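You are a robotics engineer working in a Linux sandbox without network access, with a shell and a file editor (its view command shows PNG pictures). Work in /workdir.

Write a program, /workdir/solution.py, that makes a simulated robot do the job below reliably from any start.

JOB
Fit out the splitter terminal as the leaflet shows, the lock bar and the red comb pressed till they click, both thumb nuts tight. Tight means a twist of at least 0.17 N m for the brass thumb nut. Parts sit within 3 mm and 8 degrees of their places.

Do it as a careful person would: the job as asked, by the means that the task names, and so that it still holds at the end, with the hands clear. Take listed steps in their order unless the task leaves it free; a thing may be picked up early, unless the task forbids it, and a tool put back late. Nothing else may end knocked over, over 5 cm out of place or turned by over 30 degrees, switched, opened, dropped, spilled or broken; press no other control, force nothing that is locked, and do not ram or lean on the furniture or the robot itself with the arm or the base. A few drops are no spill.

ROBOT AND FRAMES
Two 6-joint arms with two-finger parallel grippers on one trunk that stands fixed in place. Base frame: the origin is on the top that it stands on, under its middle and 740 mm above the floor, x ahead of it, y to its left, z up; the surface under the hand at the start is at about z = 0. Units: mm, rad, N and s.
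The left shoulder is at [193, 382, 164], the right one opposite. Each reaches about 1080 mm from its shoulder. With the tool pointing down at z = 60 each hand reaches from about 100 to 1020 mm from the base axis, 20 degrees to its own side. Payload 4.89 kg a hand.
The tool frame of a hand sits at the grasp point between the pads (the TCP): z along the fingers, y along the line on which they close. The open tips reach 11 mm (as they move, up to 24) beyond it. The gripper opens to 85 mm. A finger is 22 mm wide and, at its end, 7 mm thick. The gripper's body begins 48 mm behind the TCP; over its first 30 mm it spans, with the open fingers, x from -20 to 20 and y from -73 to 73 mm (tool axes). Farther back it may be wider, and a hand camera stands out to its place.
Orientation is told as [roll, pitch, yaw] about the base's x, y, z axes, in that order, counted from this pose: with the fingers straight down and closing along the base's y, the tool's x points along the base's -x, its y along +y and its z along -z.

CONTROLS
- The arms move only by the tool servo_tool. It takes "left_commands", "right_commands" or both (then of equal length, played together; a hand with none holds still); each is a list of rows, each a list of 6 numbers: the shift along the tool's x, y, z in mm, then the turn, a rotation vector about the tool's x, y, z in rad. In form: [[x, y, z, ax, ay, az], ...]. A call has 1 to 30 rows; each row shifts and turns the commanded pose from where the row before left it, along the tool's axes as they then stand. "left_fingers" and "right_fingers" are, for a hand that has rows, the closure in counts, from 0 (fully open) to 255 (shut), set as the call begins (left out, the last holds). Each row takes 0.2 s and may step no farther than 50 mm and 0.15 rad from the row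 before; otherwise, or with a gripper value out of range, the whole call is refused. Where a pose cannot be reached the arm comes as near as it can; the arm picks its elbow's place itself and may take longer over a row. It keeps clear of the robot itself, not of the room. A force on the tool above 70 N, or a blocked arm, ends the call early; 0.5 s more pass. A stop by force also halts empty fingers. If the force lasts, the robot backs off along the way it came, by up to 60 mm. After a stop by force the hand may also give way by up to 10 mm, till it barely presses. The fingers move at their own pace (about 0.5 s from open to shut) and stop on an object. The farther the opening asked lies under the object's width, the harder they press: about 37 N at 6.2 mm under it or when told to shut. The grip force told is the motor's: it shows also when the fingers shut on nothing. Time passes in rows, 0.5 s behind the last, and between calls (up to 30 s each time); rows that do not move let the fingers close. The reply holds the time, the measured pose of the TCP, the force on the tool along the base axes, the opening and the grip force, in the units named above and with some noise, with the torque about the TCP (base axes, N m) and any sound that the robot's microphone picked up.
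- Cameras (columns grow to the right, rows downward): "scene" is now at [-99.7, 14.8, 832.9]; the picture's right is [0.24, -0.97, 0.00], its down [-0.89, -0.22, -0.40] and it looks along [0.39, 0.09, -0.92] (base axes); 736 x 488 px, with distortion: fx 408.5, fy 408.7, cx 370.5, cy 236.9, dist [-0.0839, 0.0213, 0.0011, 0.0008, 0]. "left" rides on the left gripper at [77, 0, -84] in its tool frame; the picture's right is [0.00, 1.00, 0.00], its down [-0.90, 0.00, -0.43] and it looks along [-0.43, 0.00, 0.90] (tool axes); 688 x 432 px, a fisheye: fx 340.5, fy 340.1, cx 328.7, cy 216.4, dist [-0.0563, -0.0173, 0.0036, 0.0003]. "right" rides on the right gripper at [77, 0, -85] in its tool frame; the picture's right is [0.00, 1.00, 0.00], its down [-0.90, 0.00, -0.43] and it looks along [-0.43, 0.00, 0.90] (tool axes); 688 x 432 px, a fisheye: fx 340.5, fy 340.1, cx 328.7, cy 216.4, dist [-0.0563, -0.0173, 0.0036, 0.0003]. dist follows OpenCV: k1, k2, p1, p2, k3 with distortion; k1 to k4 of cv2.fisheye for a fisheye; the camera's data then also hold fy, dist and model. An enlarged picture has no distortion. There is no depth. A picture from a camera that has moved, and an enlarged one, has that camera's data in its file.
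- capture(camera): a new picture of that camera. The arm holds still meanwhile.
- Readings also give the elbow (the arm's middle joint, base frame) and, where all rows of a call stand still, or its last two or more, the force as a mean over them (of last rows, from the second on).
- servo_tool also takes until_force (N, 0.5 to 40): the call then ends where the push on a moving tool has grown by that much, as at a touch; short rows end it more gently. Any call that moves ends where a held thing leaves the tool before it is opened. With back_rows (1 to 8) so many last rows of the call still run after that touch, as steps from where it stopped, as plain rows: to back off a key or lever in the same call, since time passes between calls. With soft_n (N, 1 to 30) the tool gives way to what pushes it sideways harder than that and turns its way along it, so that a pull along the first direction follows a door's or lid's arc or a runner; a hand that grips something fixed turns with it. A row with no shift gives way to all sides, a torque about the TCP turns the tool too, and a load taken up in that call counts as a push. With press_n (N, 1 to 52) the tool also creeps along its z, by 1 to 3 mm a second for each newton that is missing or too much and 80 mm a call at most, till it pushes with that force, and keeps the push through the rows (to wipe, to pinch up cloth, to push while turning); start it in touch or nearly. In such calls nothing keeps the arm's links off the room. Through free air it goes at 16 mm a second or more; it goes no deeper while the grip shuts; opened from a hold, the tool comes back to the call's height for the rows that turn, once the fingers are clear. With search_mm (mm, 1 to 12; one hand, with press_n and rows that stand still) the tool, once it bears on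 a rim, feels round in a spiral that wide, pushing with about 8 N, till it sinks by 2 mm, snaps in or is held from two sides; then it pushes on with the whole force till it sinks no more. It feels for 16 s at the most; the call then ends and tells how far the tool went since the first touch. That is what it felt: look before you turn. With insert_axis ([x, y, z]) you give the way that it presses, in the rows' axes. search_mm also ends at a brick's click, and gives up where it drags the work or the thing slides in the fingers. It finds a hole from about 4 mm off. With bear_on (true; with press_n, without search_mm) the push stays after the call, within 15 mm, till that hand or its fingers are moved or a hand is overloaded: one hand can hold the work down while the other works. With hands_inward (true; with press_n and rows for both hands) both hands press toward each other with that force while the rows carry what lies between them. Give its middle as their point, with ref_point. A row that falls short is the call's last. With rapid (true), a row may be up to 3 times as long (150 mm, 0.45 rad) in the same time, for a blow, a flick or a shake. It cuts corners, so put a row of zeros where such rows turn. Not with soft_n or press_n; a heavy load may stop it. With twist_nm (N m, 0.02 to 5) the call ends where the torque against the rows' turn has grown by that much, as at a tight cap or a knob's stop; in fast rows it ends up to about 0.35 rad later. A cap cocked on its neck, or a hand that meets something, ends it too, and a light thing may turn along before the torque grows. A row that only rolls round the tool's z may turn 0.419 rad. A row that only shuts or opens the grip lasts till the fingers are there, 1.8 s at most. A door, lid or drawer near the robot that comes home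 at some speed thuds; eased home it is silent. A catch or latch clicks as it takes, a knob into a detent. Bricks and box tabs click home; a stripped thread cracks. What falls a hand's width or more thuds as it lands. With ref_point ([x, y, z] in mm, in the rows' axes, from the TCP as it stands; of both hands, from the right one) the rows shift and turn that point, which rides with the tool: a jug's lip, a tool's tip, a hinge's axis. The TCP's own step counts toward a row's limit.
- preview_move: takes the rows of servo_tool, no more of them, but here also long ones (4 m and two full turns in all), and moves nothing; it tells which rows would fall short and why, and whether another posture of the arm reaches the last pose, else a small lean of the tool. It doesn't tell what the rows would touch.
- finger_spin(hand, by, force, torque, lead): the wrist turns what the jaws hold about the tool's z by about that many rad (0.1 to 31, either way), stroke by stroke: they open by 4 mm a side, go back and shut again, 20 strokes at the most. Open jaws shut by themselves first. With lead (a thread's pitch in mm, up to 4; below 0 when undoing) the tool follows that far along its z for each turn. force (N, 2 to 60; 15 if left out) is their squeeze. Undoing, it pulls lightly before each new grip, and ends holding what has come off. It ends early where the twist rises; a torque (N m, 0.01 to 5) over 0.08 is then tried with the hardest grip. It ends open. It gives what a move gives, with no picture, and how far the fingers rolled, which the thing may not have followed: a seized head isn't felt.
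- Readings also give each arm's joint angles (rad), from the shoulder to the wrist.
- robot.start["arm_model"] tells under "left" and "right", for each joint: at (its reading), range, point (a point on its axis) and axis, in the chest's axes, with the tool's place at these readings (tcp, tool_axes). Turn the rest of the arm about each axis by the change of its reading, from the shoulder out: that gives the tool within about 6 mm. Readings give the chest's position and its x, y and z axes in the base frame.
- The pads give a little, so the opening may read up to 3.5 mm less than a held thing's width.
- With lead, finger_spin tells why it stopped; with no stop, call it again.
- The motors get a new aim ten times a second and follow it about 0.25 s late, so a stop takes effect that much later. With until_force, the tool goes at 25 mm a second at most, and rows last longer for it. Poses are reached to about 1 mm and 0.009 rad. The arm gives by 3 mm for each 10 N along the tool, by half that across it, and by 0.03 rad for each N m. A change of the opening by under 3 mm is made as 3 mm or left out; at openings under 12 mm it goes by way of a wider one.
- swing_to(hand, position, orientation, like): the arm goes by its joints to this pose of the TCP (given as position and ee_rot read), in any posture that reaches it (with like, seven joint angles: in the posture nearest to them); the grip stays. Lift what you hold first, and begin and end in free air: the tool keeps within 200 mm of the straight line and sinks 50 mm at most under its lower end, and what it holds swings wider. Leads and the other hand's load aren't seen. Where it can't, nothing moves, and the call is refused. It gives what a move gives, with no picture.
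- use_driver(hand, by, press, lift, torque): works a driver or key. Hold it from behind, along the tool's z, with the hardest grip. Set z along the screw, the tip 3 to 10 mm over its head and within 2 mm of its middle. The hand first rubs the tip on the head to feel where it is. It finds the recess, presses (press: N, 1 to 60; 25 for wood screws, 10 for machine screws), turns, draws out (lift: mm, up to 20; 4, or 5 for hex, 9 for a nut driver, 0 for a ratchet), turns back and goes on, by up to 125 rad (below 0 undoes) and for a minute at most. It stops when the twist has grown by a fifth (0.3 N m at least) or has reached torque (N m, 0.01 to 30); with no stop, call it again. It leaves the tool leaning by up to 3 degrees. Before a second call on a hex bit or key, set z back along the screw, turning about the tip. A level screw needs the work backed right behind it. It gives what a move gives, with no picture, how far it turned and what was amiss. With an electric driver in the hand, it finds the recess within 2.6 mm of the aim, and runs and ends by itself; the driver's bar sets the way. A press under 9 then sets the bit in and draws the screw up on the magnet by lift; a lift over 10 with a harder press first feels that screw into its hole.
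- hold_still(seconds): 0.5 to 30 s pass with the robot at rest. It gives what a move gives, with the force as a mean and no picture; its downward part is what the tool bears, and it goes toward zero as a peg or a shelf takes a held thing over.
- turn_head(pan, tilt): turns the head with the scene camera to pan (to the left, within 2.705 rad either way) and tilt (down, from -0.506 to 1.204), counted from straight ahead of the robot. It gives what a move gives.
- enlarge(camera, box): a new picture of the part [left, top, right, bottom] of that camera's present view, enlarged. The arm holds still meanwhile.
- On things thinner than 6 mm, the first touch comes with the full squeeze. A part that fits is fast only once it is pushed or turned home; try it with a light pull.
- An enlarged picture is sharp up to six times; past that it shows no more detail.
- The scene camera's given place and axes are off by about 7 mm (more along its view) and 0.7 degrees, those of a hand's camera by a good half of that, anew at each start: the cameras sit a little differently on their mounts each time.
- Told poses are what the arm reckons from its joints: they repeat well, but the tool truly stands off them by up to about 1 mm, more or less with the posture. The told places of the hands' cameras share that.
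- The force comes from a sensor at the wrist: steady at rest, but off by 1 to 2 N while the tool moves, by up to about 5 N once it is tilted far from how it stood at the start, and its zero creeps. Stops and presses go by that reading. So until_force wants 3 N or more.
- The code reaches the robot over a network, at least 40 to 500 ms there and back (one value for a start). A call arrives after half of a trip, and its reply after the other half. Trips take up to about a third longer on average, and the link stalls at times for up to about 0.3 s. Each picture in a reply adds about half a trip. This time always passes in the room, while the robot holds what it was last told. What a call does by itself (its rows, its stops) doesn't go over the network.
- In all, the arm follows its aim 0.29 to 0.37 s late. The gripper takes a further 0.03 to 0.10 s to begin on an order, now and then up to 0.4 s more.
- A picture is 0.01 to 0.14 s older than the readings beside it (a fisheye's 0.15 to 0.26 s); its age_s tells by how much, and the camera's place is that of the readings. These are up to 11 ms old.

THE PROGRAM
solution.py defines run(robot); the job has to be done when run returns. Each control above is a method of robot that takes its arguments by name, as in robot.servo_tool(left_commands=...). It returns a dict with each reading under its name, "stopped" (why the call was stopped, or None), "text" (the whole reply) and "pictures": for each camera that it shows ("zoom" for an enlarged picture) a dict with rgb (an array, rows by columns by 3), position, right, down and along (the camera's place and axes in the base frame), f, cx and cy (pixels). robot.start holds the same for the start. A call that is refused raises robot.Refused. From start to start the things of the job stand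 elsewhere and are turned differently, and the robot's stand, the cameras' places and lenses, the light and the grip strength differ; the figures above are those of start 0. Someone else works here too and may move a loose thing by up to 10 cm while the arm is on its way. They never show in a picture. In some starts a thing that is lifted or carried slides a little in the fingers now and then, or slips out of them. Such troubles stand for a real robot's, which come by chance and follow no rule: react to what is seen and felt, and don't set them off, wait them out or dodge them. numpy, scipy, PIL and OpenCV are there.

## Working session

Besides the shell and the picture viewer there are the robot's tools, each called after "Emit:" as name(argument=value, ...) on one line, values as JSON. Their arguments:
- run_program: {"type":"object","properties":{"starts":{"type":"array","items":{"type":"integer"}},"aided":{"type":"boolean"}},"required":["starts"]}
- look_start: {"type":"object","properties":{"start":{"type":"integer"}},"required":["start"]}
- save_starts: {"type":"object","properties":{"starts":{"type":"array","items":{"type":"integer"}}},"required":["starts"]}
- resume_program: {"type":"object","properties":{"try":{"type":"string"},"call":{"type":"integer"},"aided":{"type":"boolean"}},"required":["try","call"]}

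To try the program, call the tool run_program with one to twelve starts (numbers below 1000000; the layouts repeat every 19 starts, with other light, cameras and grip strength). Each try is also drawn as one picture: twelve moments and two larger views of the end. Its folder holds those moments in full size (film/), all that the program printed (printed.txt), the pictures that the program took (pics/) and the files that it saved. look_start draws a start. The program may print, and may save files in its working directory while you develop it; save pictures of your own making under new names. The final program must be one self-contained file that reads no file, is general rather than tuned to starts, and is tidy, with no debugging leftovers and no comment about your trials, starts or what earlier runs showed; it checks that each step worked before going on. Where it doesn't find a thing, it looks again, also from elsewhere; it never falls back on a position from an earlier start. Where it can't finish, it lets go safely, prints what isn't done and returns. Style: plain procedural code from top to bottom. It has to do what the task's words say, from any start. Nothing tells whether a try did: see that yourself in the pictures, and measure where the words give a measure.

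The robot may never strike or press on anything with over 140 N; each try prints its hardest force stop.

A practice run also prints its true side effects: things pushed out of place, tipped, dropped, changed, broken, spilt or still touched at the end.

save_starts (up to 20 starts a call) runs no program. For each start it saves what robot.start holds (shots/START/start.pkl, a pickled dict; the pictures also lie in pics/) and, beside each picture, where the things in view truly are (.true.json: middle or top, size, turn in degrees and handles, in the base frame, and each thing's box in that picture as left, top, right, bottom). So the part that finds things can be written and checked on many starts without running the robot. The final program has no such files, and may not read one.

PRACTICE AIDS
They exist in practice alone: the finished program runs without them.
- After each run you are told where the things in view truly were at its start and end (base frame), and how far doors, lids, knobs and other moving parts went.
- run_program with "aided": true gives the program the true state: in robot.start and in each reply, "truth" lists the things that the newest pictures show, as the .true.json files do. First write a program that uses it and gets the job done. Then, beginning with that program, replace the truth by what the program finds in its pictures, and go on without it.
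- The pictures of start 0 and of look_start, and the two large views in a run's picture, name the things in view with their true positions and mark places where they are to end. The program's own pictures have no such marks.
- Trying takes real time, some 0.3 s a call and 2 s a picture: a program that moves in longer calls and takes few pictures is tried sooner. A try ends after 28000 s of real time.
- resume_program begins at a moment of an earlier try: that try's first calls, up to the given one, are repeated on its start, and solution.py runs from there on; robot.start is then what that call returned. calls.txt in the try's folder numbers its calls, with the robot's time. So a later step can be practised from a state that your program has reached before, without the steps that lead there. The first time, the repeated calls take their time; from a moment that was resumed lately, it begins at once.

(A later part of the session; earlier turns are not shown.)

```bash
cd /workdir; cat src/g_grasp.py src/h_fetch.py
```

```text
# ---------------------------------------------------------------- choosing a grip

HOVER = 64
PITCHES = (0, 0.15, -0.15, 0.3, -0.3, 0.45, -0.45, 0.6, -0.6, 0.75, -0.7, 0.9)     # below 0 the camera is low
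QUARTER_TURNS = [pose(turn=turn) for turn in Rotation.create_group("O").as_rotvec()]
BENCH = block(np.eye(4), -2000, 2000, -2000, 2000, -200, 0)


def hover_over(T):
    """The tool drawn back from that pose, and lifted."""
    return raised(T @ flat(z=-25), HOVER - 25)


def loose_blocks(part):
    """All loose parts but this one, as boxes."""
    others = [(p.pose, KINDS[p.name].size) for p in now.parts if p is not part]
    return [block(T, -x, x, -y, y, 0, z) for T, (x, y, z) in others]


def obstacles(part):
    """The housing, what is fitted in it and all loose parts but this one, as their true shapes."""
    things = [(step.name, now.housing @ step.pose) for step in now.done]
    things += [(p.name, p.pose) for p in now.parts if p is not part]
    housing = blocks_of(HOUSING.solids + HOUSING_FLOOR, now.housing)
    return sum([blocks_of(KINDS[name].whole.solids, T) for name, T in things], housing)


def as_it_lies(name, T):
    """The part as a box on its lowest side: that side's frame in the part's, and how the box is held."""
    kind = KINDS[name]
    half = kind.size * (1, 1, 0.5)
    turn = max(QUARTER_TURNS, key=lambda Q: (T @ Q)[2, 2] + 1e-4 * np.abs(Q[:3, 0]) @ half)
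    if turn[2, 2] > 0.5:
        return np.eye(4), kind
    x, y, z = half @ np.abs(turn[:3, :3])
    return flat(z=half[2]) @ turn @ flat(z=-z), SimpleNamespace(
        size=(x, y, 2 * z), turns=kind.turns or turn[2, 2] > -0.5, tip=max(2.5, z - 7),
        widths=[width for width in (2 * y, 2 * x) if width < 70], shifts=(0, 0.4 * x, -0.4 * x)[:3 if x > 30 else 1])


def setting_down(name, held, width):
    """How a part that is held so (the tool in its frame) is best let go over a place on the bench: its pose,
    as upright as the hand can lean, and what it costs that it is not upright or has a way to fall."""
    k = np.abs(held[:2, 2]).argmax()
    sideways = round(held[2, 1])            # held by top and underside, it can only be tipped over
    x, _, z = -np.sign(held[k, 2]) * held[k, :3] if sideways else held[2, :3]
    pitch = np.clip(np.arctan2(x, -z), -0.7, 0.95) if not sideways else np.clip(np.arctan2(x, -z), -0.3, 0.3)
    hand = pose(turn=(0.9 * sideways, 0, 0)) @ pose(turn=(0, pitch, 0)) @ DOWN
    T, (x, y, z) = hand @ inv(held), KINDS[name].size
    heights = carry(T, slab(x, y, 0, z))[:, 2]
    fall = max(0, heights.min() + 1 - carry(hand, slab(11, width / 2 + 7, 0, tip_depth(width)))[:, 2].min())
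    T[:3, 3] = 0, 0, T[2, 3] - heights.min() + fall
    k = int(abs(T[2, 0]) > abs(T[2, 1]))
    T = flat(yaw=k * np.pi / 2 - np.arctan2(T[1, k], T[0, k])) @ T
    return T, 40 * np.arccos(np.clip(T[2, 2], -1, 1)) + (np.ptp(heights) - z) / 2 + 5 * fall + 20 * abs(sideways)


def bar_roll(name, held):
    """From which side the lock bar is held (the tool in its frame), in quarter turns from its top."""
    return round(np.arctan2(held[1, 2], -held[2, 2]) / (np.pi / 2)) if name == "lock bar" else 0


def grips(name, T):
    """The ways to hold a part that lies at T. With a plain one it can go straight into its seat."""
    (side, kind), ways = as_it_lies(name, T), []
    choices = [(0,), (0,), (14, 8)] if lies_flat(T) else [(0, 6, 11), (0, 3, 6, 10, 14), (14, 8, 5)]
    spare = 3 if kind.turns != KINDS[name].turns else max(3, kind.size[2] / 2 - 4)      # between pads and middle
    for quarter, shift, pitch, back, lift in itertools.product(
            np.arange(0, 4, 1 if kind.turns else 0.25), kind.shifts, PITCHES, *choices[:2]):
        across, lean = int(quarter) % 2 * kind.turns, pose(turn=(0, pitch, 0)) @ DOWN
        tip = np.array([(back - 6 * (abs(pitch) > 0.2)) * (np.sign(pitch) or 1), 0,
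                        kind.tip + lift + 11 * np.sin(abs(pitch))])
        aside, _, beyond = (kind.size[2] / 2 * UP - tip) @ lean[:3, :3]
        if across < len(kind.widths) and abs(aside) < 13 and beyond < spare:
            width = kind.widths[across]
            held = side @ flat(yaw=quarter * np.pi / 2) @ pose(tip - (shift, 0, 0)) @ lean @ flat(z=-tip_depth(width))
            plain = lies_flat(T) and not (across or pitch or shift != kind.shifts[0])
            cost = 20 if bar_roll(name, held) else setting_down(name, held, width)[1]
            cost += 20 * (not plain) + 20 * abs(pitch) + 4 * across
            cost += abs(shift - kind.shifts[0]) / 15 + back / 2 + 2 * lift
            ways += [SimpleNamespace(tool=held, width=width, open=width + extra, plain=plain, cost=cost - extra / 3)
                     for extra in choices[2]]
    if name == "cassette" and T[2, 2] > 0.85:       # also from the inside, by a boss
        ways += [SimpleNamespace(tool=flat(x, 0, 4.5, yaw) @ DOWN @ flat(z=-tip_depth(14)),
                                 width=14, open=24, plain=False, cost=60)
                 for x in (54.5, -54.5) for yaw in (0, np.pi)]
    return ways


def touches(name, T):
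    """The ways to set the shut fingers on top of a part, to slide it."""
    (side, kind), ways = as_it_lies(name, T), []
    for yaw, roll, pitch in itertools.product(
            np.arange(16) * np.pi / 8, np.arange(-3, 4) * 0.2, np.arange(-3, 5) * 0.22):
        lean = flat(yaw=yaw) @ pose(turn=(roll, pitch, 0)) @ DOWN
        corner = np.r_[-np.sign(lean[2, :2].round(3)) * (11, 7), tip_depth(0)]
        ways.append(SimpleNamespace(tool=side @ flat(z=kind.size[2]) @ lean @ pose(-corner), width=0, open=0,
                                    plain=False, cost=(70 if lies_flat(T) else 130) + 10 * np.hypot(2 * roll, pitch)))
    return ways


def hand_gap(poses, way, blocks):
    """The hand's room among the blocks as it comes in and shuts; none if it is too low or too level."""
    gaps = [clearance(poses @ flat(z=-back), hand_balls(width), blocks)
            for back, width in ((0, way.width), (0, way.open), (12, way.open), (25, way.open))]
    usable = (clearance(poses, hand_balls(way.width), [BENCH]) > 0.5) & (poses[:, 2, 2] < -0.57)
    return np.where(usable, np.min(gaps, 0), -99)


def room_around(hand, poses, balls):
    """The arm's room at these poses, straight over them and drawn back from them."""
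    return np.min([room_left(hand, at, balls, rest_pose(other(hand)))
                   for at in (poses, raised(poses, HOVER), poses @ flat(z=-25), hover_over(poses))], 0)


def setbacks(hand, T, width):
    """What it costs that grips (or, without a width, touches) have failed there, and most of all this one."""
    return sum(12 + 30 * (grip.hand == hand and near_pose(goal, T, 30, 0.35))
               for grip, goal in now.failed if apart(goal, T) < 40 and bool(grip.width) == bool(width))


def with_room(part, ways, place, hands=SIDES):
    """The best of the ways that have room with the part at that place, with its hand; or None."""
    best, ways = None, sorted(ways, key=lambda way: way.cost)
    surroundings = np.r_[place[:3, 3], 160 + KINDS[part.name].size[0]][None, None]
    blocks = [b for b in obstacles(part) if block_gap(surroundings, [b]) < 0]
    for batch in (ways[first:first + 240] for first in range(0, len(ways), 240)):
        for opened in {(way.width, way.open) for way in batch}:
            some = [way for way in batch if (way.width, way.open) == opened and (not best or way.cost < best.cost)]
            poses = np.array([place @ way.tool for way in some])
            gaps = hand_gap(poses, some[0], blocks) if some else np.zeros(0)
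            free = np.flatnonzero(gaps > (-3 if opened[0] else 1))
            for hand in hands if len(free) else ():
                reach = np.hypot(*(place[:2, 3] - (60, 420 * SIDES[hand])))
                for k, room in zip(free, room_around(hand, poses[free], hand_balls(opened[1]))):
                    cost = some[k].cost + 12 / max(gaps[k], 1) + 25 * max(1 - gaps[k], 0)
                    cost += 30 / (abs(room) + 3) + reach / 200 + setbacks(hand, poses[k], opened[0])
                    cost += 25 * (hand not in now.fitters)
                    if room > 0 and (not best or cost < best.cost):
                        plain = some[k].plain and hand in now.fitters
                        best = SimpleNamespace(**{**vars(some[k]), "hand": hand, "cost": cost, "plain": plain})
    return best


def ways_for(part):
    return grips(part.name, part.pose) + touches(part.name, part.pose)


def choose_grip(parts):
    """The part and the grip that promise most, or None. If need be, the grip counts on the head being
    turned aside or on the arm coming closer to the robot than usual."""
    options, ways, pan = [], [ways_for(part) for part in parts], now.pan
    for extra, slack, turned in ((0, 0, 0), (60, 0, 1.3), (60, 0, -1.3), (80, 8, 0),
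                                 (110, 16, 0), (150, 16, 1.3), (150, 16, -1.3)):
        now.slack, now.pan = slack, turned
        for part, some in zip(parts, ways):
            least = min([option.cost for option in options], default=999)
            grip = with_room(part, [way for way in some if way.cost + extra - 10 < least], part.pose)
            if grip:
                options.append(SimpleNamespace(part=part, grip=grip, slack=slack, pan=turned,
                                               cost=grip.cost + extra - 10 * part.quality))
    now.slack, now.pan = 0, pan
    return min(options, key=lambda option: option.cost, default=None)


def free_places(part, places, hand):
    """Those of the places (part poses) where the part would lie clear and could be gripped plainly."""
    blocks = now.shell + loose_blocks(part) + now.furniture
    places = places[clearance(places, part_balls(part.name), blocks) > (9 if lies_flat(part.pose) else 24)]
    good = np.zeros(len(places), bool)
    for way in [way for way in grips(part.name, np.eye(4)) if way.plain][::2 if KINDS[part.name].turns else 8]:
        poses, balls = places @ way.tool, hand_balls(way.open)
        good |= (clearance(poses, balls, blocks) > 6) & (room_around(hand, poses, balls) > 6 + now.slack)
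    return places[good]


def staging_places(part, grip):
    """Poses in which to let go of the part on the bench so that it can be taken plainly, nearest first."""
    spread = [now.housing @ flat(x, y) for x in range(-250, 131, 12) for y in range(-450, 451, 25)]
    spread = [T for T in spread if all(apart(T, place) > 50 for place in now.spoilt)]
    spread.sort(key=lambda T: apart(T, part.pose) + 0.5 * apart(T, now.housing))
    yaws = [yaw_of(part.pose)] + [yaw_of(now.housing) + k * np.pi / 2 for k in range(4)]
    release, balls = setting_down(part.name, grip.tool, grip.width)[0], hand_balls(grip.open)
    fitter = grip.hand if grip.hand in now.fitters else other(grip.hand)
    for first in range(0, len(spread), 40):
        places = np.array([flat(*T[:2, 3], 0, yaw) for T in spread[first:first + 40] for yaw in yaws])
        places = free_places(part, places, fitter) @ release
        poses = places @ grip.tool
        yield from places[(clearance(poses, balls, now.shell + loose_blocks(part)) > 4)
                          & (room_around(grip.hand, poses, balls) > 4 + now.slack)]


def sliding_places(part, touch):
    """Places to which the part can be slid in a straight line and where it can be gripped, nearest first."""
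    blocks, body, ways = obstacles(part) + now.furniture, part_balls(part.name), grips(part.name, part.pose)
    least, hand, shut = min(3, clearance(part.pose[None], body, blocks)[0] - 0.5), touch.hand, hand_balls(0)
    for distance, turn in itertools.product(range(20, 180, 15), yaw_of(part.pose) + np.arange(24) * np.pi / 12):
        line = np.array([flat(d * np.cos(turn), d * np.sin(turn)) @ part.pose for d in np.linspace(0, distance, 9)])
        poses = line @ touch.tool
        if (room_left(hand, [*poses, raised(poses[-1], HOVER)], shut, rest_pose(other(hand))).min() > 0
                and clearance(line, body, blocks).min() > least and clearance(poses, shut, blocks).min() > 1
                and all(getattr(with_room(part, ways, T), "cost", 999) < touch.cost - 20 for T in line[-3::2])):
            yield line[-1]


def next_place(part, grip):
    """Where that grip or touch is to bring the part before it is taken plainly, or None."""
    return next((staging_places if grip.width else sliding_places)(part, grip), None)


# ---------------------------------------------------------------- taking a part

def lower(hand, goal, force=6, step=3):
    """Go straight to the goal, but stop at a touch. Returns how far over the goal the tool is."""
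    straight(hand, goal, step, until_force=force)
    return tool(hand)[2, 3] - goal[2, 3]


def holding():
    """Whether the part that was gripped is still between the fingers."""
    return now.held is not None and abs(opening(now.held.hand) - now.held.width + 1) < 3.5


def let_go(hand, width, rise=HOVER):
    """Open the fingers and rise. A hand that lies on its side only eases its grip, and draws back first."""
    if abs(tool(hand)[2, 1]) > 0.4:
        servo(hand, STILL, min(width, opening(hand) + 5))
        straight(hand, tool(hand) @ flat(z=-25), 5)
    servo(hand, STILL, width)
    now.held = None
    straight(hand, raised(tool(hand), rise))


def strike_off(part):
    now.parts = [p for p in now.parts if p is not part]
    now.fallen = None


def lose(name, place):
    """A part has been let go of, or has got away, at about that pose: it has to be looked for."""
    now.last_seen[name] = place
    now.shaken |= apart(place, now.housing) < 220
    now.leads = [spot for spot in now.leads if apart(spot, place) > 30] + [flat(*place[:2, 3])]


def give_up_on(part):
    """The part is not what or where it seemed to be."""
    strike_off(part)
    now.ghosts.append(part)
    if part.name in missing():
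        lose(part.name, part.pose)


def look_closely(part, hand):
    """From over the part: is it there? Its place and those of its neighbours are corrected."""
    reach = max(KINDS[part.name].size[0] + 20, 100)
    view, area = snap(hand, part.pose, slab(reach, 100, 0, 20)), area_round(part.pose, reach + 30, reach + 30)
    T = settle(part.name, dict(view, screens=view["screens"] + [(SHELL, now.housing)]), part.pose, 8, 0.1)
    quality = confirmed(part.name, view, T)
    seen = note_parts(scan(view, area, wanted()) + [(quality, part.name, T)] * int(quality > 0.55), 0.7)
    show("look", view, [(KINDS[p.name], p.pose) for p in seen])  # DEV
    log("look", part.name, quality, part.quality)  # DEV
    return any(p is part for p in seen)


def close_reaches(view, T):
    reach = max(3.0, 0.8 * zoom(view, T))
    return reach, reach, 0.6 * reach, 3, 2.5


def fit_load(view, starts, radius, sigma):
    """The held part near one of these poses: how well the picture agrees, and its pose in the tool frame."""
    name, T = now.held.name, tool(now.held.hand)
    model, reaches = KINDS[name].near, close_reaches(view, T)
    sigma = (*sigma, 0.005 * KINDS[name].turns + 1e-4)
    there = fit(model, view, search(model, view, [T @ start for start in starts], radius, 0.5), sigma, reaches)
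    if name == "lock bar" and radius[0] > 2:
        there = fit(model, view, along_bar(view, there, 24), sigma, reaches)
    return agreement(model, view, there, 2), inv(T) @ there


def sight_grip():
    """Measure how the part sits in the fingers while it still stands where it lay."""
    held = now.held
    x, y, z = KINDS[held.name].size
    view = snap(held.hand, tool(held.hand) @ held.pose, slab(x + 45, y + 45, 0, z))
    quality, seen = fit_load(view, [held.pose], (6, 1.5), (2, 0.7, 0.4, 0.003, 0.003))
    log("  grip", six_of(inv(held.pose) @ seen) * np.repeat((1, 1000), 3), quality)  # DEV
    show("grip", view, [(KINDS[held.name].near, tool(held.hand) @ seen)])  # DEV
    if quality > 0.25:
        held.pose = held.gripped = seen


def take(part, grip):
    """Come down on the part, grip it and lift it. Returns whether the hand holds it."""
    hand, goal, flat_part = grip.hand, part.pose @ grip.tool, lies_flat(part.pose)
    if not straight(hand, goal @ flat(z=-25), width=grip.open, pause=1, until_force=12):
        lower(hand, on_grid(hand, goal), 8, 5)
    short = np.linalg.norm((tool(hand) - goal)[:3, 3])
    if short < 2.5:
        straight(hand, on_grid(hand, goal), pause=1)
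        asked = max(0, grip.width - (7 if flat_part else 13))
        servo(hand, STILL, asked)
        held = inv(grip.tool @ twist(six_of(inv(goal) @ tool(hand)) * (1, 0, 1, 0, 1, 0)))
        if grip.plain and not KINDS[part.name].turns:
            held = held @ flat(yaw=yaw_of(grip.tool @ DOWN))
        width = grip.width if flat_part else max(opening(hand) + 1, asked + 7)
        now.held = SimpleNamespace(name=part.name, hand=hand, pose=held, gripped=held, width=width)
        log("take", part.name, hand, grip.plain, "short", short, "width", opening(hand), now.reply[hand + "_grip_force"], force(hand))  # DEV
        if not holding():
            now.ghosts.append(part)
        elif grip.plain:
            sight_grip()
        careful = {} if flat_part else {"until_force": 25}
        free = holding() and not now.heard      # a part that has just clicked in must not be pulled
        if free and not straight(hand, raised(tool(hand), HOVER), 16, **careful) and holding():
            now.leads, now.unsearched = [], search_spots()
            return True
    log("take failed", part.name, short, opening(hand), now.reply["stopped"])  # DEV
    if holding():
        lower(hand, goal, 4)
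    let_go(hand, grip.open)
    return False


def put_down(place):
    """Carry the held part to that pose on the bench and let go of it as it touches. Without a place or
    a way there, it is lowered where it is. Returns whether all went as planned."""
    held, hand = now.held, now.held.hand
    there = place is not None and travel(hand, raised(place @ inv(held.gripped), HOVER))
    if holding():
        goal = place @ inv(held.gripped) if there else raised(tool(hand), -(tool(hand) @ held.gripped)[2, 3])
        short = lower(hand, raised(goal, -4), 4) - 4
        now.spoilt += [place] * int(there and short > 5)
        there = there and abs(short) < 2.5
        log("put down", (tool(hand) @ held.pose)[:2, 3], short, there, now.reply["stopped"])  # DEV
    there = there and holding()
    if not (there and lies_flat(place)):
        lose(held.name, tool(hand) @ held.pose)
    let_go(hand, held.width + 14, HOVER if holding() else 10)
    return there


def put_aside():
    """Free the hand: a part that it still holds goes back on the bench. Either way it is looked for anew."""
    held, hand = now.held, now.held.hand
    straight(hand, raised(tool(hand), max(0, HOVER + 4 - (tool(hand) @ held.pose)[2, 3])), 10, until_force=25)
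    part = SimpleNamespace(name=held.name, pose=tool(hand) @ held.pose)
    grip = SimpleNamespace(hand=hand, tool=inv(held.gripped), width=held.width, open=held.width + 14)
    put_down(next_place(part, grip) if holding() else None)
    lose(held.name, tool(hand) @ held.pose)


def hand_over():
    """Pass the lock bar to the other hand, which takes it a quarter turn nearer to its top.
    Returns whether that worked."""
    giver, taker, old = now.held.hand, other(now.held.hand), inv(now.held.pose)
    roll, x = bar_roll("lock bar", old), carry(old, UP * tip_depth(12))[0]
    step, width, balls = np.sign(roll), 12 if roll % 2 else 10, hand_balls(36)
    side = flat(x - np.copysign(115, x), 0, 5) @ pose(turn=((roll - step) * np.pi / 2, 0, 0))
    holds = [side @ flat(0, 0, -3.5, yaw) @ DOWN @ flat(z=-tip_depth(width)) for yaw in (0, np.pi)]
    places = [flat(ahead, aside, 170, k * np.pi / 4) @ pose(turn=((step / 2 - roll) * np.pi / 2, 0, 0))
              for ahead in (300, 360) for aside in (0, -90, 90) for k in range(8)]

    def room(place, new):
        return min(room_left(hand, [place @ mine, place @ mine @ flat(z=-60)], balls, place @ theirs).min()
                   for hand, mine, theirs in ((giver, old, new), (taker, new, old)))

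    place, new = max(itertools.product(places, holds), key=lambda option: room(*option))
    log("hand over", roll, room(place, new), place[:3, 3], yaw_of(place))  # DEV
    if room(place, new) < 0 or not (travel(giver, place @ old) and holding()):
        return False
    if travel(taker, place @ new @ flat(z=-60), 36):
        if not straight(taker, tool(giver) @ now.held.pose @ new, 5, pause=1, until_force=10):
            servo(taker, STILL, 0)
        if abs(opening(taker) - width + 1) < 3.5:
            now.held = SimpleNamespace(name="lock bar", hand=taker, pose=inv(new), gripped=inv(new), width=width)
    log("handed", opening(taker), force(taker), force(giver))  # DEV
    free = other(now.held.hand)
    servo(free, STILL, 36)
    straight(free, tool(free) @ flat(z=-60), 10)
    return rest(free) and free == giver and holding()


def slide(part, touch, place):
    """Set the shut fingers on the part and slide it to that place. Returns whether they met it."""
    hand, goal = touch.hand, part.pose @ touch.tool
    straight(hand, goal @ flat(z=-25), width=0, pause=1, until_force=12)
    straight(hand, raised(goal, 8), pause=1, until_force=12)
    touched = abs(lower(hand, raised(goal, -5), 4, 2) - 5) < 3.5
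    if touched:
        straight(hand, raised(tool(hand), -2))
        log("slide", tool(hand)[2, 3] - goal[2, 3], force(hand), part.pose[:2, 3], place[:2, 3])  # DEV
        straight(hand, place @ inv(part.pose) @ tool(hand), 5, until_force=15)
        part.pose = flat(*(tool(hand) - goal)[:2, 3]) @ part.pose
        log("slid", force(hand), now.reply["stopped"])  # DEV
    straight(hand, raised(tool(hand), HOVER))
    return touched


def come_over(part, grip):
    """Bring the hand over the part and look at it from there. Returns the grip as corrected, or None."""
    hand, before = grip.hand, part.pose
    if not (rest(other(hand)) and travel(hand, hover_over(before @ grip.tool), grip.open)):
        log("no way", part.name, now.reply["stopped"])  # DEV
        return None
    servo(hand, STILL)
    if part is now.fallen:
        return grip
    if not look_closely(part, hand):
        log("not there", part.name, before[:2, 3])  # DEV
        give_up_on(part)
        return None
    ways = [way for way in ways_for(part) if way.plain >= grip.plain and bool(way.width) == bool(grip.width)
            and near_pose(tool(hand), hover_over(part.pose @ way.tool), 12, 0.2)]
    return with_room(part, ways, part.pose, [hand])


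def fetch(part, grip):
    """One go at a part: take it, or else move it to where it can be taken plainly. Returns False at a hitch."""
    before, roll = part.pose, abs(bar_roll(part.name, grip.tool)) if grip.width else 0
    if not (grip.plain or roll) and next_place(part, grip) is None:
        log("no place", part.name)  # DEV
        return False
    grip = come_over(part, grip)
    if grip is None:
        log("moved", part.name, before[:2, 3], part.pose[:2, 3])  # DEV
        return apart(before, part.pose) > 3
    place = None if grip.plain or roll else next_place(part, grip)
    if place is None and not (grip.plain or roll):
        return False
    strike_off(part)
    worked = take(part, grip) if grip.width else slide(part, grip, place)
    if not worked or not (grip.width or lies_flat(part.pose)):
        lose(part.name, part.pose)
    elif not grip.width:
        now.parts.append(part)
    elif roll:
        worked = all(hand_over() for _ in range(roll))
        put_aside()
    elif not grip.plain and put_down(place) and lies_flat(place):
        now.parts.append(SimpleNamespace(name=part.name, pose=flattened(place), quality=1))
    return worked


def pick_up(parts):
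    """One go at the handiest of these parts. Returns whether it is now in a hand, gripped plainly."""
    choice = choose_grip(parts)
    if choice is None:
        log("no grip", [p.pose[:3, 3] for p in parts])  # DEV
        for part in parts:
            give_up_on(part)
        return False
    goal = choice.part.pose @ choice.grip.tool
    if not choice.grip.plain or choice.pan or choice.slack: log("choice", choice.grip.hand, choice.grip.width, choice.grip.open, choice.cost, "lean", np.arccos(-goal[2, 2]), choice.pan, choice.slack)  # DEV
    now.slack = choice.slack
    if not (turn_head(choice.pan) and fetch(choice.part, choice.grip)):
        now.failed.append((choice.grip, goal))
    return now.held is not None
```

```bash
cd /workdir; cat src/i_seat.py; cat dbg.py; cat tools/d40.py; cat tools/p10.py
```

```text
# ---------------------------------------------------------------- seating a part

def seat(name, x, y, z, entry):
    """A part's place in the housing, and how far over it the part meets its guides."""
    return SimpleNamespace(name=name, pose=flat(x, y, z, np.pi / 2), entry=entry)


STEPS = ([seat("green adapter", -83, y, 14.1, 10.4) for y in (105, 63, 21, -21)]
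         + [seat("blue adapter", -83, y, 14.1, 10.4) for y in (-63, -105)]
         + [seat("lock bar", -83, 0, 24, 9.3)]
         + [seat("grommet", 63.5, y, 14.3, 16.7) for y in (45, -45)]
         + [seat("drum", 0, y, 4.2, 12.6) for y in (105, -105)]
         + [seat("splitter", 0, 0, 4.2, 6.6)]
         + [seat("spacer", 0, y, 4.2, 49.7) for y in (58, -58)]
         + [seat("cassette", 0, 0, 22.2, 31.7), seat("comb", 0, 0, 24.2, 4.7), seat("cover", 0, 0, 33.2, 20.7)]
         + [seat("thumb nut", 0, y, 35.7, 18.2) for y in (58, -58)])
# How far over its seat a part may rest before it is pressed or screwed home.
PROUD = {"lock bar": 2.1, "comb": 2.6, "thumb nut": 10}
CLICKS = ("lock bar", "comb")
TORQUE = 0.25


def sight_load(view):
    """The held part's pose in the tool frame, or None: as it was gripped, or slid down, or along."""
    gripped, notch = now.held.gripped, 1 / max(25, KINDS[now.held.name].size[0])
    slid = [gripped @ pose((0, 0, z), (0, k * notch, 0))
            for z in np.arange(-9, 3.1, 0.75) for k in (0, -1, 1, -2, 2, -4, 4)]
    guesses = [(0, fit_load(view, [gripped], (0, 0), (0.5, 0.5, 0.3, 0.003, 0.003))),
               (0.05, fit_load(view, slid[::7], (0, 1), (0.3, 0.5, 1.5, 0.003, 0.005))),
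               (0.12, fit_load(view, [gripped], (8, 1.5), (2, 0.7, 0.4, 0.003, 0.003))),
               (0.16, fit_load(view, slid, (2, 1), (1, 0.5, 1.5, 0.003, 0.02)))]
    _, (quality, seen) = max(guesses, key=lambda g: g[1][0] - g[0] - 0.06 * max(0, (inv(gripped) @ g[1][1])[2, 3]))
    log("  load", six_of(inv(gripped) @ seen) * np.repeat((1, 1000), 3), quality, *[(six_of(inv(gripped) @ g[1])[[0, 2, 4]] * (1, 1, 1000)).round(1).tolist() + [round(float(g[0]), 2)] for _, g in guesses])  # DEV
    return seen if quality > 0.3 else None


def sight_seat(view, step):
    """The step's seat as this picture has it. Parts in the housing and in the hand hide some of it."""
    H = now.housing
    screens = [(KINDS[done.name], H @ done.pose) for done in now.done if done.name != "cover"]
    load = [(KINDS[now.held.name], tool(now.held.hand) @ now.held.pose)] if now.held else []
    centre = H @ flat(*step.pose[:3, 3])
    x = adjust(HOUSING, [dict(view, screens=view["screens"] + screens + load)],
               lambda v, x: inv(v["eye"]) @ centre @ twist(x) @ inv(centre) @ H,
               (1, 1, 0.7, 0.002, 0.002, 0.004), 1.5 * np.array(close_reaches(view, centre)) - (0, 0, 0, 1.5, 1.25))
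    place = centre @ twist(x) @ inv(centre) @ H @ step.pose
    log("  seat", x * np.repeat((1, 1000), 3))  # DEV
    if step.name == "comb":
        tray = fit(KINDS["cassette"], dict(view, screens=view["screens"] + load), place @ flat(z=-2),
                   (1, 1, 0.3, 0.002, 0.002, 0.01), close_reaches(view, place))
        place = tray @ flat(z=2)
    return place


def view_of_seat(hand, step):
    x, y, _ = KINDS[step.name].size + 45
    return snap(hand, now.housing @ step.pose, slab(x, y, 0, step.entry + 20))


def in_seat(step, off, play=2.5):
    """Whether a part that is so far off its seat (a pose in the seat's frame) counts as sitting in it.
    play is what it may be off in height."""
    turn = abs(np.sin(yaw_of(off))) * KINDS[step.name].turns
    return np.linalg.norm(off[:3, 3] / (2.5, 2.5, play)) < 1 and off[2, 2] > np.cos(0.08) and turn < 0.08


def sits_right(view, step, least):
    """Whether the picture shows the step's part in its seat, with at least that share of its edges."""
    kind, place = KINDS[step.name], sight_seat(view, step)
    view = dict(view, screens=view["screens"] + [(HOUSING, place @ inv(step.pose))])
    there = fit(kind.near, view, search(kind.near, view, [place], 1.5, 0.5),
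                (1, 1, 1, 0.01, 0.01, 0.01 * kind.turns + 1e-4), close_reaches(view, place))
    show("seated", view, [(kind.near, there)])  # DEV
    log("  seated", six_of(inv(place) @ there) * np.repeat((1, 1000), 3), agreement(kind.near, view, there, 2))  # DEV
    return agreement(kind.near, view, there, 2) > least and in_seat(step, inv(place) @ there)


def press_home(hand, step):
    """Press the part down with the shut fingers, harder each time, till it clicks. A part that stands
    too high is not forced; one that lies low and doesn't click is upside down. Returns whether it clicked."""
    place, height = now.housing @ step.pose, KINDS[step.name].size[2] + tip_depth(0)
    turn = np.pi * round(yaw_of(inv(place) @ tool(hand) @ DOWN) / np.pi)
    for x in (0, 110, -110) if step.name == "lock bar" else (0, 0):
        goal = place @ flat(x, 0, height, turn) @ DOWN
        straight(hand, raised(goal, 18), width=0, pause=2, until_force=12)
        short = lower(hand, raised(goal, -5), 5) - 5
        log("touch", x, short)  # DEV
        low = now.reply["stopped"] and short < PROUD[step.name]
        for depth in (7, 5, 4, 3) if low else ():       # the arm gives by 3 mm for each 10 N
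            stopped = servo(hand, [[0, 0, 1, 0, 0, 0]] * depth + STILL * 2)
            log("press", tool(hand)[2, 3] - goal[2, 3], force(hand), now.heard)  # DEV
            if stopped or now.heard:
                break
        servo(hand, [[0, 0, -6, 0, 0, 0]] * 4)
        straight(hand, raised(goal, 18))
        if now.heard or not low:
            break
    straight(hand, raised(goal, HOVER - 20))
    servo(hand, STILL, 2 * KINDS[step.name].size[1] + 14)
    if not now.heard:
        lose(step.name, turned_over(step.name, place) if low else place)
    return now.heard


def screw_down(hand):
    """Run the nut down its stud till the twist reaches TORQUE, twice over. Returns whether it did."""
    tight, start = 0, tool(hand)
    for _ in range(7):
        stopped = call("finger_spin", hand=hand, by=31, force=15, torque=TORQUE, lead=1.0)["stopped"]
        log("spin", tool(hand)[:3, 3] - start[:3, 3], stopped, now.reply["fingers rolled"], now.reply["strokes"])  # DEV
        tight = tight + 1 if stopped and "torque asked" in stopped else 0
        if tight == 2:
            return start[2, 3] - tool(hand)[2, 3] > 3
    return False


def ways_round(hand, step, held, width):
    """The half turns with which the hand, holding the part so (the tool in its frame), has room at the seat."""
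    return [flip for flip in (np.eye(4), flat(yaw=np.pi))
            if room_around(hand, (now.housing @ step.pose @ flip @ held)[None], hand_balls(width)) > 0]


def fitters_for(step):
    """The hands that can bring the step's part to its seat."""
    way = next(way for way in grips(step.name, np.eye(4)) if way.plain)
    return [hand for hand in SIDES if ways_round(hand, step, way.tool, way.width)]


def lead_in(step):
    """Bring the held part to its seat and lower it into its guides. Returns the tool's goal, or None."""
    held, hand = now.held, now.held.hand
    flips = ways_round(hand, step, inv(held.pose), held.width)
    if not flips:
        return None
    flip = min(flips, key=lambda F: abs((step.pose @ F @ inv(held.pose) @ flat(80))[1, 3]))
    goal = now.housing @ step.pose @ flip @ inv(held.pose)
    if not travel(hand, raised(goal, HOVER + 4 - step.pose[2, 3])):
        return None
    for attempt in range(4):
        if straight(hand, raised(goal, step.entry + 6), 10, pause=2) or not holding():
            return None
        view = view_of_seat(hand, step)
        seen = sight_load(view)
        show("load", view, [(KINDS[step.name].near, tool(hand) @ (held.pose if seen is None else seen))])  # DEV
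        if seen is None:
            return None
        held.pose = seen
        goal = sight_seat(view, step) @ flip @ inv(held.pose)
        straight(hand, on_grid(hand, raised(goal, step.entry + 3), held.pose[:3, 3]), pause=2)
        miss = six_of(inv(raised(goal @ held.pose, step.entry + 3)) @ tool(hand) @ held.pose) * np.repeat((1, 1000), 3)  # DEV
        lower(hand, raised(tool(hand), -round(step.entry + 6)), 10 + 3 * attempt, 2)
        short = tool(hand)[2, 3] - goal[2, 3]
        log("insert", step.name, "miss", miss[[0, 1, 5]], "short", short, force(hand), now.reply["stopped"])  # DEV
        if attempt and PROUD.get(step.name, 2.5) <= short < step.entry + 3 and holding():
            servo(hand, STILL * 3, press_n=12, search_mm=3)
            short = tool(hand)[2, 3] - goal[2, 3]
            log("search", short, (tool(hand) - goal)[:2, 3], now.reply["stopped"])  # DEV
        if short < PROUD.get(step.name, 2.5) and holding():
            return goal
    return None


def put_in(step):
    """Seat the held part, make it fast and check it. Returns whether that worked."""
    hand, width = now.held.hand, now.held.width
    if lead_in(step) is None:
        log("LEAD-IN FAILED", now.reply["stopped"], opening(hand))  # DEV
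        if holding() and other(hand) in fitters_for(step):
            now.fitters = [other(hand)]
        put_aside()
        return False
    fast = step.name != "thumb nut" or screw_down(hand)
    let_go(hand, width + (4 if step.name == "comb" else 8), HOVER + 10 - step.pose[2, 3])
    if step.name in CLICKS and not press_home(hand, step):
        return False
    least = 0.35 if step.name == "cover" else 0.5       # the cover is clear, and its edges are faint
    if fast and (step.name == "thumb nut" or sits_right(view_of_seat(hand, step), step, least)):
        return True
    log("NOT SEATED", fast)  # DEV
    lose(step.name, now.housing @ step.pose)
    return False


def finish_in_seat(step):
    """A part has been found in its seat: press it home if it needs that. Returns whether it is done."""
    if step.name not in CLICKS:
        return step.name != "thumb nut"
    for hand, turn in itertools.product(SIDES, (0, np.pi)):
        goal = now.housing @ step.pose @ flat(0, 0, KINDS[step.name].size[2] + tip_depth(0), turn) @ DOWN
        if (room_around(hand, goal[None], hand_balls(0)) > 0 and rest(other(hand))
                and travel(hand, raised(goal, HOVER - 20), 0)):
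            return press_home(hand, step)
    return False


def lies_open(step):
    """Whether a fitted part sits loose in its seat, easy to see and with no larger one on top of it."""
    larger = [top for top in now.done if KINDS[top.name].size[0] >= KINDS[step.name].size[0]]
    return step.name not in (*PROUD, "cover") and not any(
        top.pose[2, 3] > step.pose[2, 3] and covers(top.name, top.pose, step.pose[:3, 3], 0) for top in larger)


def check_fitted():
    """After a mishap at the housing, look at the fitted parts from three sides. If one has left its seat,
    its step comes next again. Returns whether all sit right."""
    views = pictures_of(now.housing @ flat(-25), 3, 165)
    shifted = [step for step in now.done
               if len(views) > 1 and lies_open(step) and not any(sits_right(view, step, 0.4) for view in views)]
    for step in shifted[:1]:
        now.done, now.todo = [done for done in now.done if done is not step], [step] + now.todo
        now.leads, now.fallen = [], None
        lose(step.name, now.housing @ step.pose)
    now.shaken = False
    log("audit", len(views), [(step.name, step.pose[1, 3]) for step in shifted])  # DEV
    return not shifted


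def fit_part(step):
    """Fetch the step's part and seat it, again and again if it gets away. Returns whether that worked."""
    now.heard, now.slack, now.failed, trusting = False, 0, [], True
    now.unsearched, now.fitters = search_spots(), fitters_for(step)
    for _ in range(40):
        if now.heard and step.name in CLICKS:
            return True
        now.heard, parts = False, locate(step.name)
        if not parts or (now.shaken and lies_flat(parts[0].pose) and not check_fitted()):
            break
        if trusting and in_seat(step, inv(now.housing @ step.pose) @ parts[0].pose, 7 if step.name in CLICKS else 2.5):
            strike_off(parts[0])
            trusting = finish_in_seat(step)
            log("in seat", trusting)  # DEV
            if trusting:
                return True
        elif pick_up(parts):
            trusting = True
            if put_in(step):
                return True
    return False


def start_up(robot):
    now.robot, now.reply, now.held, now.heard, now.shaken = robot, robot.start, None, False, False
    now.todo, now.done, now.parts, now.ghosts, now.spoilt, now.leads = list(STEPS), [], [], [], [], []
    now.last_seen, now.fallen = {}, None
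    now.pan, now.slack, now.furniture, now.low_ground = robot.start["head pan, tilt"][0], 0, [], []
    now.mount = {camera: np.eye(4) for camera in ("left", "right", "scene")}
    now.on_tool = {hand: inv(tool(hand)) @ told_pose(robot.start["pictures"][hand]) for hand in SIDES}
    now.wide = {camera: as_view(robot.start["pictures"][camera], camera) for camera in now.mount}


def fit_out():
    """Take the leaflet's steps in their order, as far as they go."""
    survey()
    log([(p.name[:7], round(p.quality * 100)) for p in now.parts]); checkpoint()  # DEV
    for _ in range(2 * len(STEPS)):
        step = now.todo[0]
        if fit_part(step):
            now.done.append(now.todo.pop(0))
            now.leads, now.fallen = [], None
            checkpoint()  # DEV
        if not now.todo or now.todo[0] is step:
            return


def run(robot):
    start_up(robot)
    try:
        if set_up():
            fit_out()
        else:
            print("The terminal's housing was not found.")
    except robot.Refused as refusal:
        print("The robot refused a call:", refusal)
    if now.held:
        put_aside()
    for hand in SIDES:
        rest(hand)
    print("Not done: " + ", ".join(wanted()) if now.todo else "The terminal is fitted out.")

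import pickle,os,resource
np.set_printoptions(precision=2,suppress=True,linewidth=190)
DBG=SimpleNamespace(n=0,calls=0,lines=[])
def fmt(a): return '%.2f'%a if isinstance(a,float) else ' '.join(str(a).split()).replace('[ ','[').replace(": the force on the tool changed by as much as was asked; the commanded pose now lies on the row's line, as far along as the tool got",'')
def log(*a):
    with open('log.txt','a') as f: f.write('%d %.0f '%(DBG.calls,now.reply['time_s'])+' '.join(map(fmt,a))+"\n")
def force(hand): return np.array(now.reply[hand+'_force'])
def keep(v,tag): pickle.dump({k:x for k,x in v.items() if not isinstance(k,tuple)},open(tag+'.pkl','wb'))
def show(tag,view,items):
    DBG.n+=1;im=(255*(view['rgb'][...,::-1]/255.)**.6).astype(np.uint8).copy()
    for model,T in items:
        o=edge_matches(model,view,T,5,5)
        if o:
            for (u,v),d,w in zip(o.uv-o.off[:,None]*o.normal,o.off,o.weight): cv2.circle(im,(int(u*16),int(v*16)),14,(0,255,0) if abs(d)<2 and w>.1 else (0,0,255),-1,cv2.LINE_AA,4)
    cv2.imwrite('d%03d_%s.jpg'%(DBG.calls,tag),im);keep(dict(view,items=[T for m,T in items],tools={h:tool(h) for h in SIDES}),'d%03d_%s'%(DBG.calls,tag))
_call=call
def call(control,**arguments):
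    DBG.calls+=1;r=_call(control,**arguments)
    if 'heard' in r['text'] or 'sound' in r['text']: log('  TEXT',[l for l in r['text'].split('\n') if 'heard' in l or 'sound' in l])
    if r['stopped'] and 'as much as was asked' not in r['text'] and control!='finger_spin': log('  STOP',[l for l in r['text'].split('\n') if l.startswith('stopped')])
    with open('texts.txt','a') as f: f.write('#%d %s %s\n%s\n'%(DBG.calls,control,{k:(v if 'commands' not in k else (len(v),np.sum(v,0))) for k,v in arguments.items()},r['text']))
    return r
def checkpoint():
    pickle.dump({k:v for k,v in vars(now).items() if k not in('robot','views','found')},open('cp%03d.pk'%DBG.calls,'wb'));log('CHECKPOINT',resource.getrusage(0).ru_maxrss//1024)
def restore(robot,path):
    vars(now).update(pickle.load(open(path,'rb')));now.robot=robot;now.todo=STEPS[len(now.done):];now.shaken=False;now.leads=[];now.reply={**now.reply,**robot.start};DBG.calls=int(path[-6:-3])
from d23 import *
G['log']=lambda *a:0
def refurnish(): set_furniture(inv(now.furniture[6][0])@flat(-100,0,-4))
if __name__=='__main__':
  for run in ('042_start53','027_start34','030_start34'):
    d=state(run,367);refurnish();prep()
    for p in [p for p in now.parts if p.name=='comb']: print(run,(inv(now.housing)@p.pose)[:2,3],yaw_of(p.pose),(inv(now.housing)@inv(now.furniture[6][0]))[:2,3],tell(p))
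  d=state('042_start53',367);refurnish();prep();p=[p for p in now.parts if p.name=='comb'][0]
  for y in (-262,-266,-270,-274,-280):
    for yaw in (0,.1): p.pose=now.housing@flat(296,y,0,yaw);print(y,yaw,tell(p),flush=True)
import sys,glob; sys.path.insert(0,'/workdir/tools')
from ed import *
sub('f_look.py','''                     block(H, 238, 400, -565, -350, 0, 115)]        # the box of connectors''',
'''                     block(H @ flat(246, -365, 0, -0.085), 0, 113, -165, 0, 0, 97)]     # the box of connectors''')
sub('f_look.py','''        now.furniture += [block(leaflet @ LEAFLET_LEAN, 0, 315, -211, 211, -10, 0),
                          block(leaflet, 5, 195, -211, 211, 0, 8), block(leaflet, 100, 195, -211, 211, 0, 170)]''',
'''        now.furniture += [block(leaflet @ LEAFLET_LEAN, 0, 315, -211, 211, -10, 0),
                          block(leaflet, 5, 195, -211, 211, 0, 8),                      # its foot
                          block(leaflet @ LEAFLET_LEAN, 0, 315, -130, 130, -160, 0)]    # its prop''')
```

```bash
cd /workdir; cat tools/d23.py tools/dl.py tools/ed.py tools/lf.py; cat tools/d36.py; python tools/lf.py 042_start53 360 520 | head -80
```

```text
from dl import *
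def prep():
    now.pan=0;now.slack=0;now.failed=[];now.ghosts=[];now.spoilt=[];now.fitters=list(SIDES)
def tell(p):
    t0=time.time();o=choose_grip([p]);t1=time.time()
    if not o: return 'NONE %.0fs'%(t1-t0)
    g=o.grip;now.slack,now.pan=o.slack,o.pan;T=p.pose@g.tool
    s='%s w%.0f o%.0f plain %d cost %.0f lean %.2f pan %.1f slack %d'%(g.hand,g.width,g.open,g.plain,o.cost,np.arccos(-T[2,2]),o.pan,o.slack)
    if not g.plain:
        pl=next_place(p,g)
        s+=' NO PLACE' if pl is None else ' -> %s tilt %.2f'%(pl[:3,3].round(),np.arccos(np.clip(pl[2,2],-1,1)))
    now.slack=now.pan=0
    return s+' %.0f+%.0fs'%(t1-t0,time.time()-t1)
if __name__=='__main__':
  for run,name,at in [('027_start37','lock bar',None),('027_start34','comb',None),('027_start35','grommet',(75,24,125)),('027_start36','spacer',(170,-402,0))]:
    d=state(run);prep();ps=[p for p in now.parts if p.name==name]
    if at: ps=[SimpleNamespace(name=name,pose=flat(at[0],at[1],0,np.radians(at[2])),quality=1)];now.parts=[p for p in now.parts if p.name!=name]
    for p in ps: print(run,p.name,p.pose[:2,3],round(yaw_of(p.pose),2),tell(p))
  for pan in (0,1.3,-1.3):
    now.pan=pan;print([room_left(h,rest_pose(h),hand_balls(85),rest_pose(other(h))) for h in SIDES])
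from dev import *
G=src('abcdefghi');globals().update({k:v for k,v in G.items() if not k.startswith('__')})
def state(run,n=None):
    d=glob.glob(f'/workdir/runs/{run:03d}_*')[0] if isinstance(run,int) else '/workdir/runs/'+run
    cps=sorted(glob.glob(d+'/cp*.pk'));cp=[c for c in cps if n is None or int(os.path.basename(c)[2:-3])<=n][-1]
    vars(now).update(pickle.load(open(cp,'rb')));now.todo=STEPS[len(now.done):];return d
def view(d,n,tag): return pickle.load(open(f'{d}/d{n:03d}_{tag}.pkl','rb'))
def sub(f,a,b):
    f='/workdir/src/'+f if '/' not in f else f
    s=open(f).read(); assert s.count(a)==1,(f,s.count(a),a); open(f,'w').write(s.replace(a,b))
def redef(f,name,new):
    import re
    f='/workdir/src/'+f if '/' not in f else f
    s=open(f).read(); m=re.search(r'^def %s\(.*?(?=^\n\n\S|\Z)'%name,s,re.S|re.M); assert m,name
    open(f,'w').write(s[:m.start()]+new.strip('\n')+'\n'+s[m.end():])
import sys,glob
d=glob.glob('/workdir/runs/'+sys.argv[1]+'*')[0];a=int(sys.argv[2]) if len(sys.argv)>2 else 0;b=int(sys.argv[3]) if len(sys.argv)>3 else 99999
for l in open(d+'/log.txt'):
    w=l.split(' ',2);t=w[2].strip();k=t.split()[0]
    if not a<=int(w[0])<=b or k in('grip','load','seat','seated','calibrated','housing','look','TEXT','spin','slid','LEAD-IN') or t.startswith("[('"): continue
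    if k=='take' and 'True' in t: continue
    if k=='insert': t='insert '+t.split('short')[1].split()[0]
    if k=='take' and 'failed' not in t: t=t.split('[')[0]
    t=t.replace('; the commanded pose is now the measured one','').replace('stopped in ','').replace(' adapter','').replace('CHECKPOINT','CP')
    if k=='put': t=t.split(' row')[0]
    print(w[0],t[:130])
from dl import *
import re,sys
G['log']=lambda *a:0
K=KINDS['comb'];models={'old':K.whole,'near':K.near,'two':shape([slab(20,12,0,7.5)],[[(-20,y+e,7.5),(20,y+e,7.5)] for y in COMB_TEETH for e in (-.5,.5) if abs(y+e)<11.9])}
cases=[]
for lg in sorted(glob.glob('/workdir/runs/0[234]*/log.txt')):
    for l in open(lg):
        w=l.split()
        if w[2:4]==['fallen','comb'] and float(w[5])>.45 and not('039_start48' in lg and int(w[0])>530): cases.append((os.path.dirname(lg),int(w[0])))
print(len(cases))
for d,n in cases[int(sys.argv[1])::2]:
    try:
        state(os.path.basename(d),n);raw=[view(d,n,'fallen%d'%k) for k in range(3)]
    except Exception as e: continue
    now.done=STEPS[:15] if len(now.done)>=14 else now.done;now.ghosts=[];now.parts=[p for p in now.parts if p.name!='comb'];s=''
    for name,m in models.items():
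        K.whole=m;q,T=find_fallen('comb',raw,flat(*raw[0]['items'][0][:2,3]))
        s+=' | %s %.2f %s %.2f'%(name,q,(inv(now.housing)@T)[:3,3].round(1),np.arccos(np.clip(T[2,2],-1,1)))
    print(d[-11:],n,s,flush=True)
360 insert 12.13
364 insert 0.04
367 CP 315
367 no grip [array([631.22, -345.24, 0. ])]
377 fallen comb 3 0.78 [294.61 -265.96 7.31] tilt 0.91 off 9.55
377 choice right 0 0 144.63 lean 0.83 0 0
393 fallen comb 3 0.78 [294.92 -266.1 6.98] tilt 0.87 off 0.34
393 choice left 0 0 161.24 lean 0.83 0 0
411 fallen comb 3 0.77 [294.98 -266.2 7.8 ] tilt 0.86 off 0.12
411 choice right 0 0 198.94 lean 0.56 0 0
411 no place comb
411 choice right 0 0 240.94 lean 0.56 0 0
411 no place comb
411 choice right 0 0 282.94 lean 0.56 0 0
411 no place comb
411 choice right 0 0 324.94 lean 0.56 0 0
411 no place comb
411 choice right 0 0 366.94 lean 0.56 0 0
411 no place comb
411 choice right 0 0 408.94 lean 0.56 0 0
411 no place comb
411 choice right 0 0 450.94 lean 0.56 0 0
411 no place comb
411 choice right 0 0 492.94 lean 0.56 0 0
411 no place comb
411 choice right 0 0 534.94 lean 0.56 0 0
411 no place comb
411 choice right 0 0 576.94 lean 0.56 0 0
411 no place comb
411 choice right 0 0 618.94 lean 0.56 0 0
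411 no place comb
411 choice right 0 0 660.94 lean 0.56 0 0
411 no place comb
411 choice right 0 0 702.94 lean 0.56 0 0
411 no place comb
411 choice right 0 0 744.94 lean 0.56 0 0
411 no place comb
411 choice right 0 0 786.94 lean 0.56 0 0
411 no place comb
411 choice right 0 0 828.94 lean 0.56 0 0
411 no place comb
411 choice right 0 0 870.94 lean 0.56 0 0
411 no place comb
411 choice right 0 0 912.94 lean 0.56 0 0
411 no place comb
411 choice right 0 0 954.94 lean 0.56 0 0
411 no place comb
411 choice right 0 0 996.94 lean 0.56 0 0
411 no place comb
411 choice right 0 0 1038.94 lean 0.56 0 0
427 fallen comb 3 0.77 [294.76 -265.86 5.69] tilt 0.80 off 0.40
427 choice right 0 0 1080.38 lean 0.54 0 0
443 fallen comb 3 0.77 [295.25 -266.06 6.68] tilt 0.83 off 0.53
443 choice right 0 0 1121.85 lean 0.55 0 0
459 fallen comb 3 0.69 [295.87 -270.4 0.96] tilt 0.05 off 4.38
459 choice right 0 0 384.41 lean 0.89 0 0
459 no place comb
459 choice left 0 0 398.28 lean 0.89 0 0
459 no place comb
459 choice right 0 0 438.41 lean 0.89 0 0
459 no place comb
459 choice left 0 0 452.28 lean 0.89 0 0
459 no place comb
459 choice right 0 0 492.41 lean 0.89 0 0
459 no place comb
459 choice left 0 0 506.28 lean 0.89 0 0
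459 no place comb
459 choice right 0 0 546.41 lean 0.89 0 0
459 no place comb
459 choice left 0 0 560.28 lean 0.89 0 0
459 no place comb
459 choice right 0 0 600.41 lean 0.89 0 0
459 no place comb
459 choice left 0 0 614.28 lean 0.89 0 0
459 no place comb
459 choice right 0 0 654.41 lean 0.89 0 0
459 no place comb
459 choice left 0 0 668.28 lean 0.89 0 0
459 no place comb
459 choice right 0 0 708.41 lean 0.89 0 0
```

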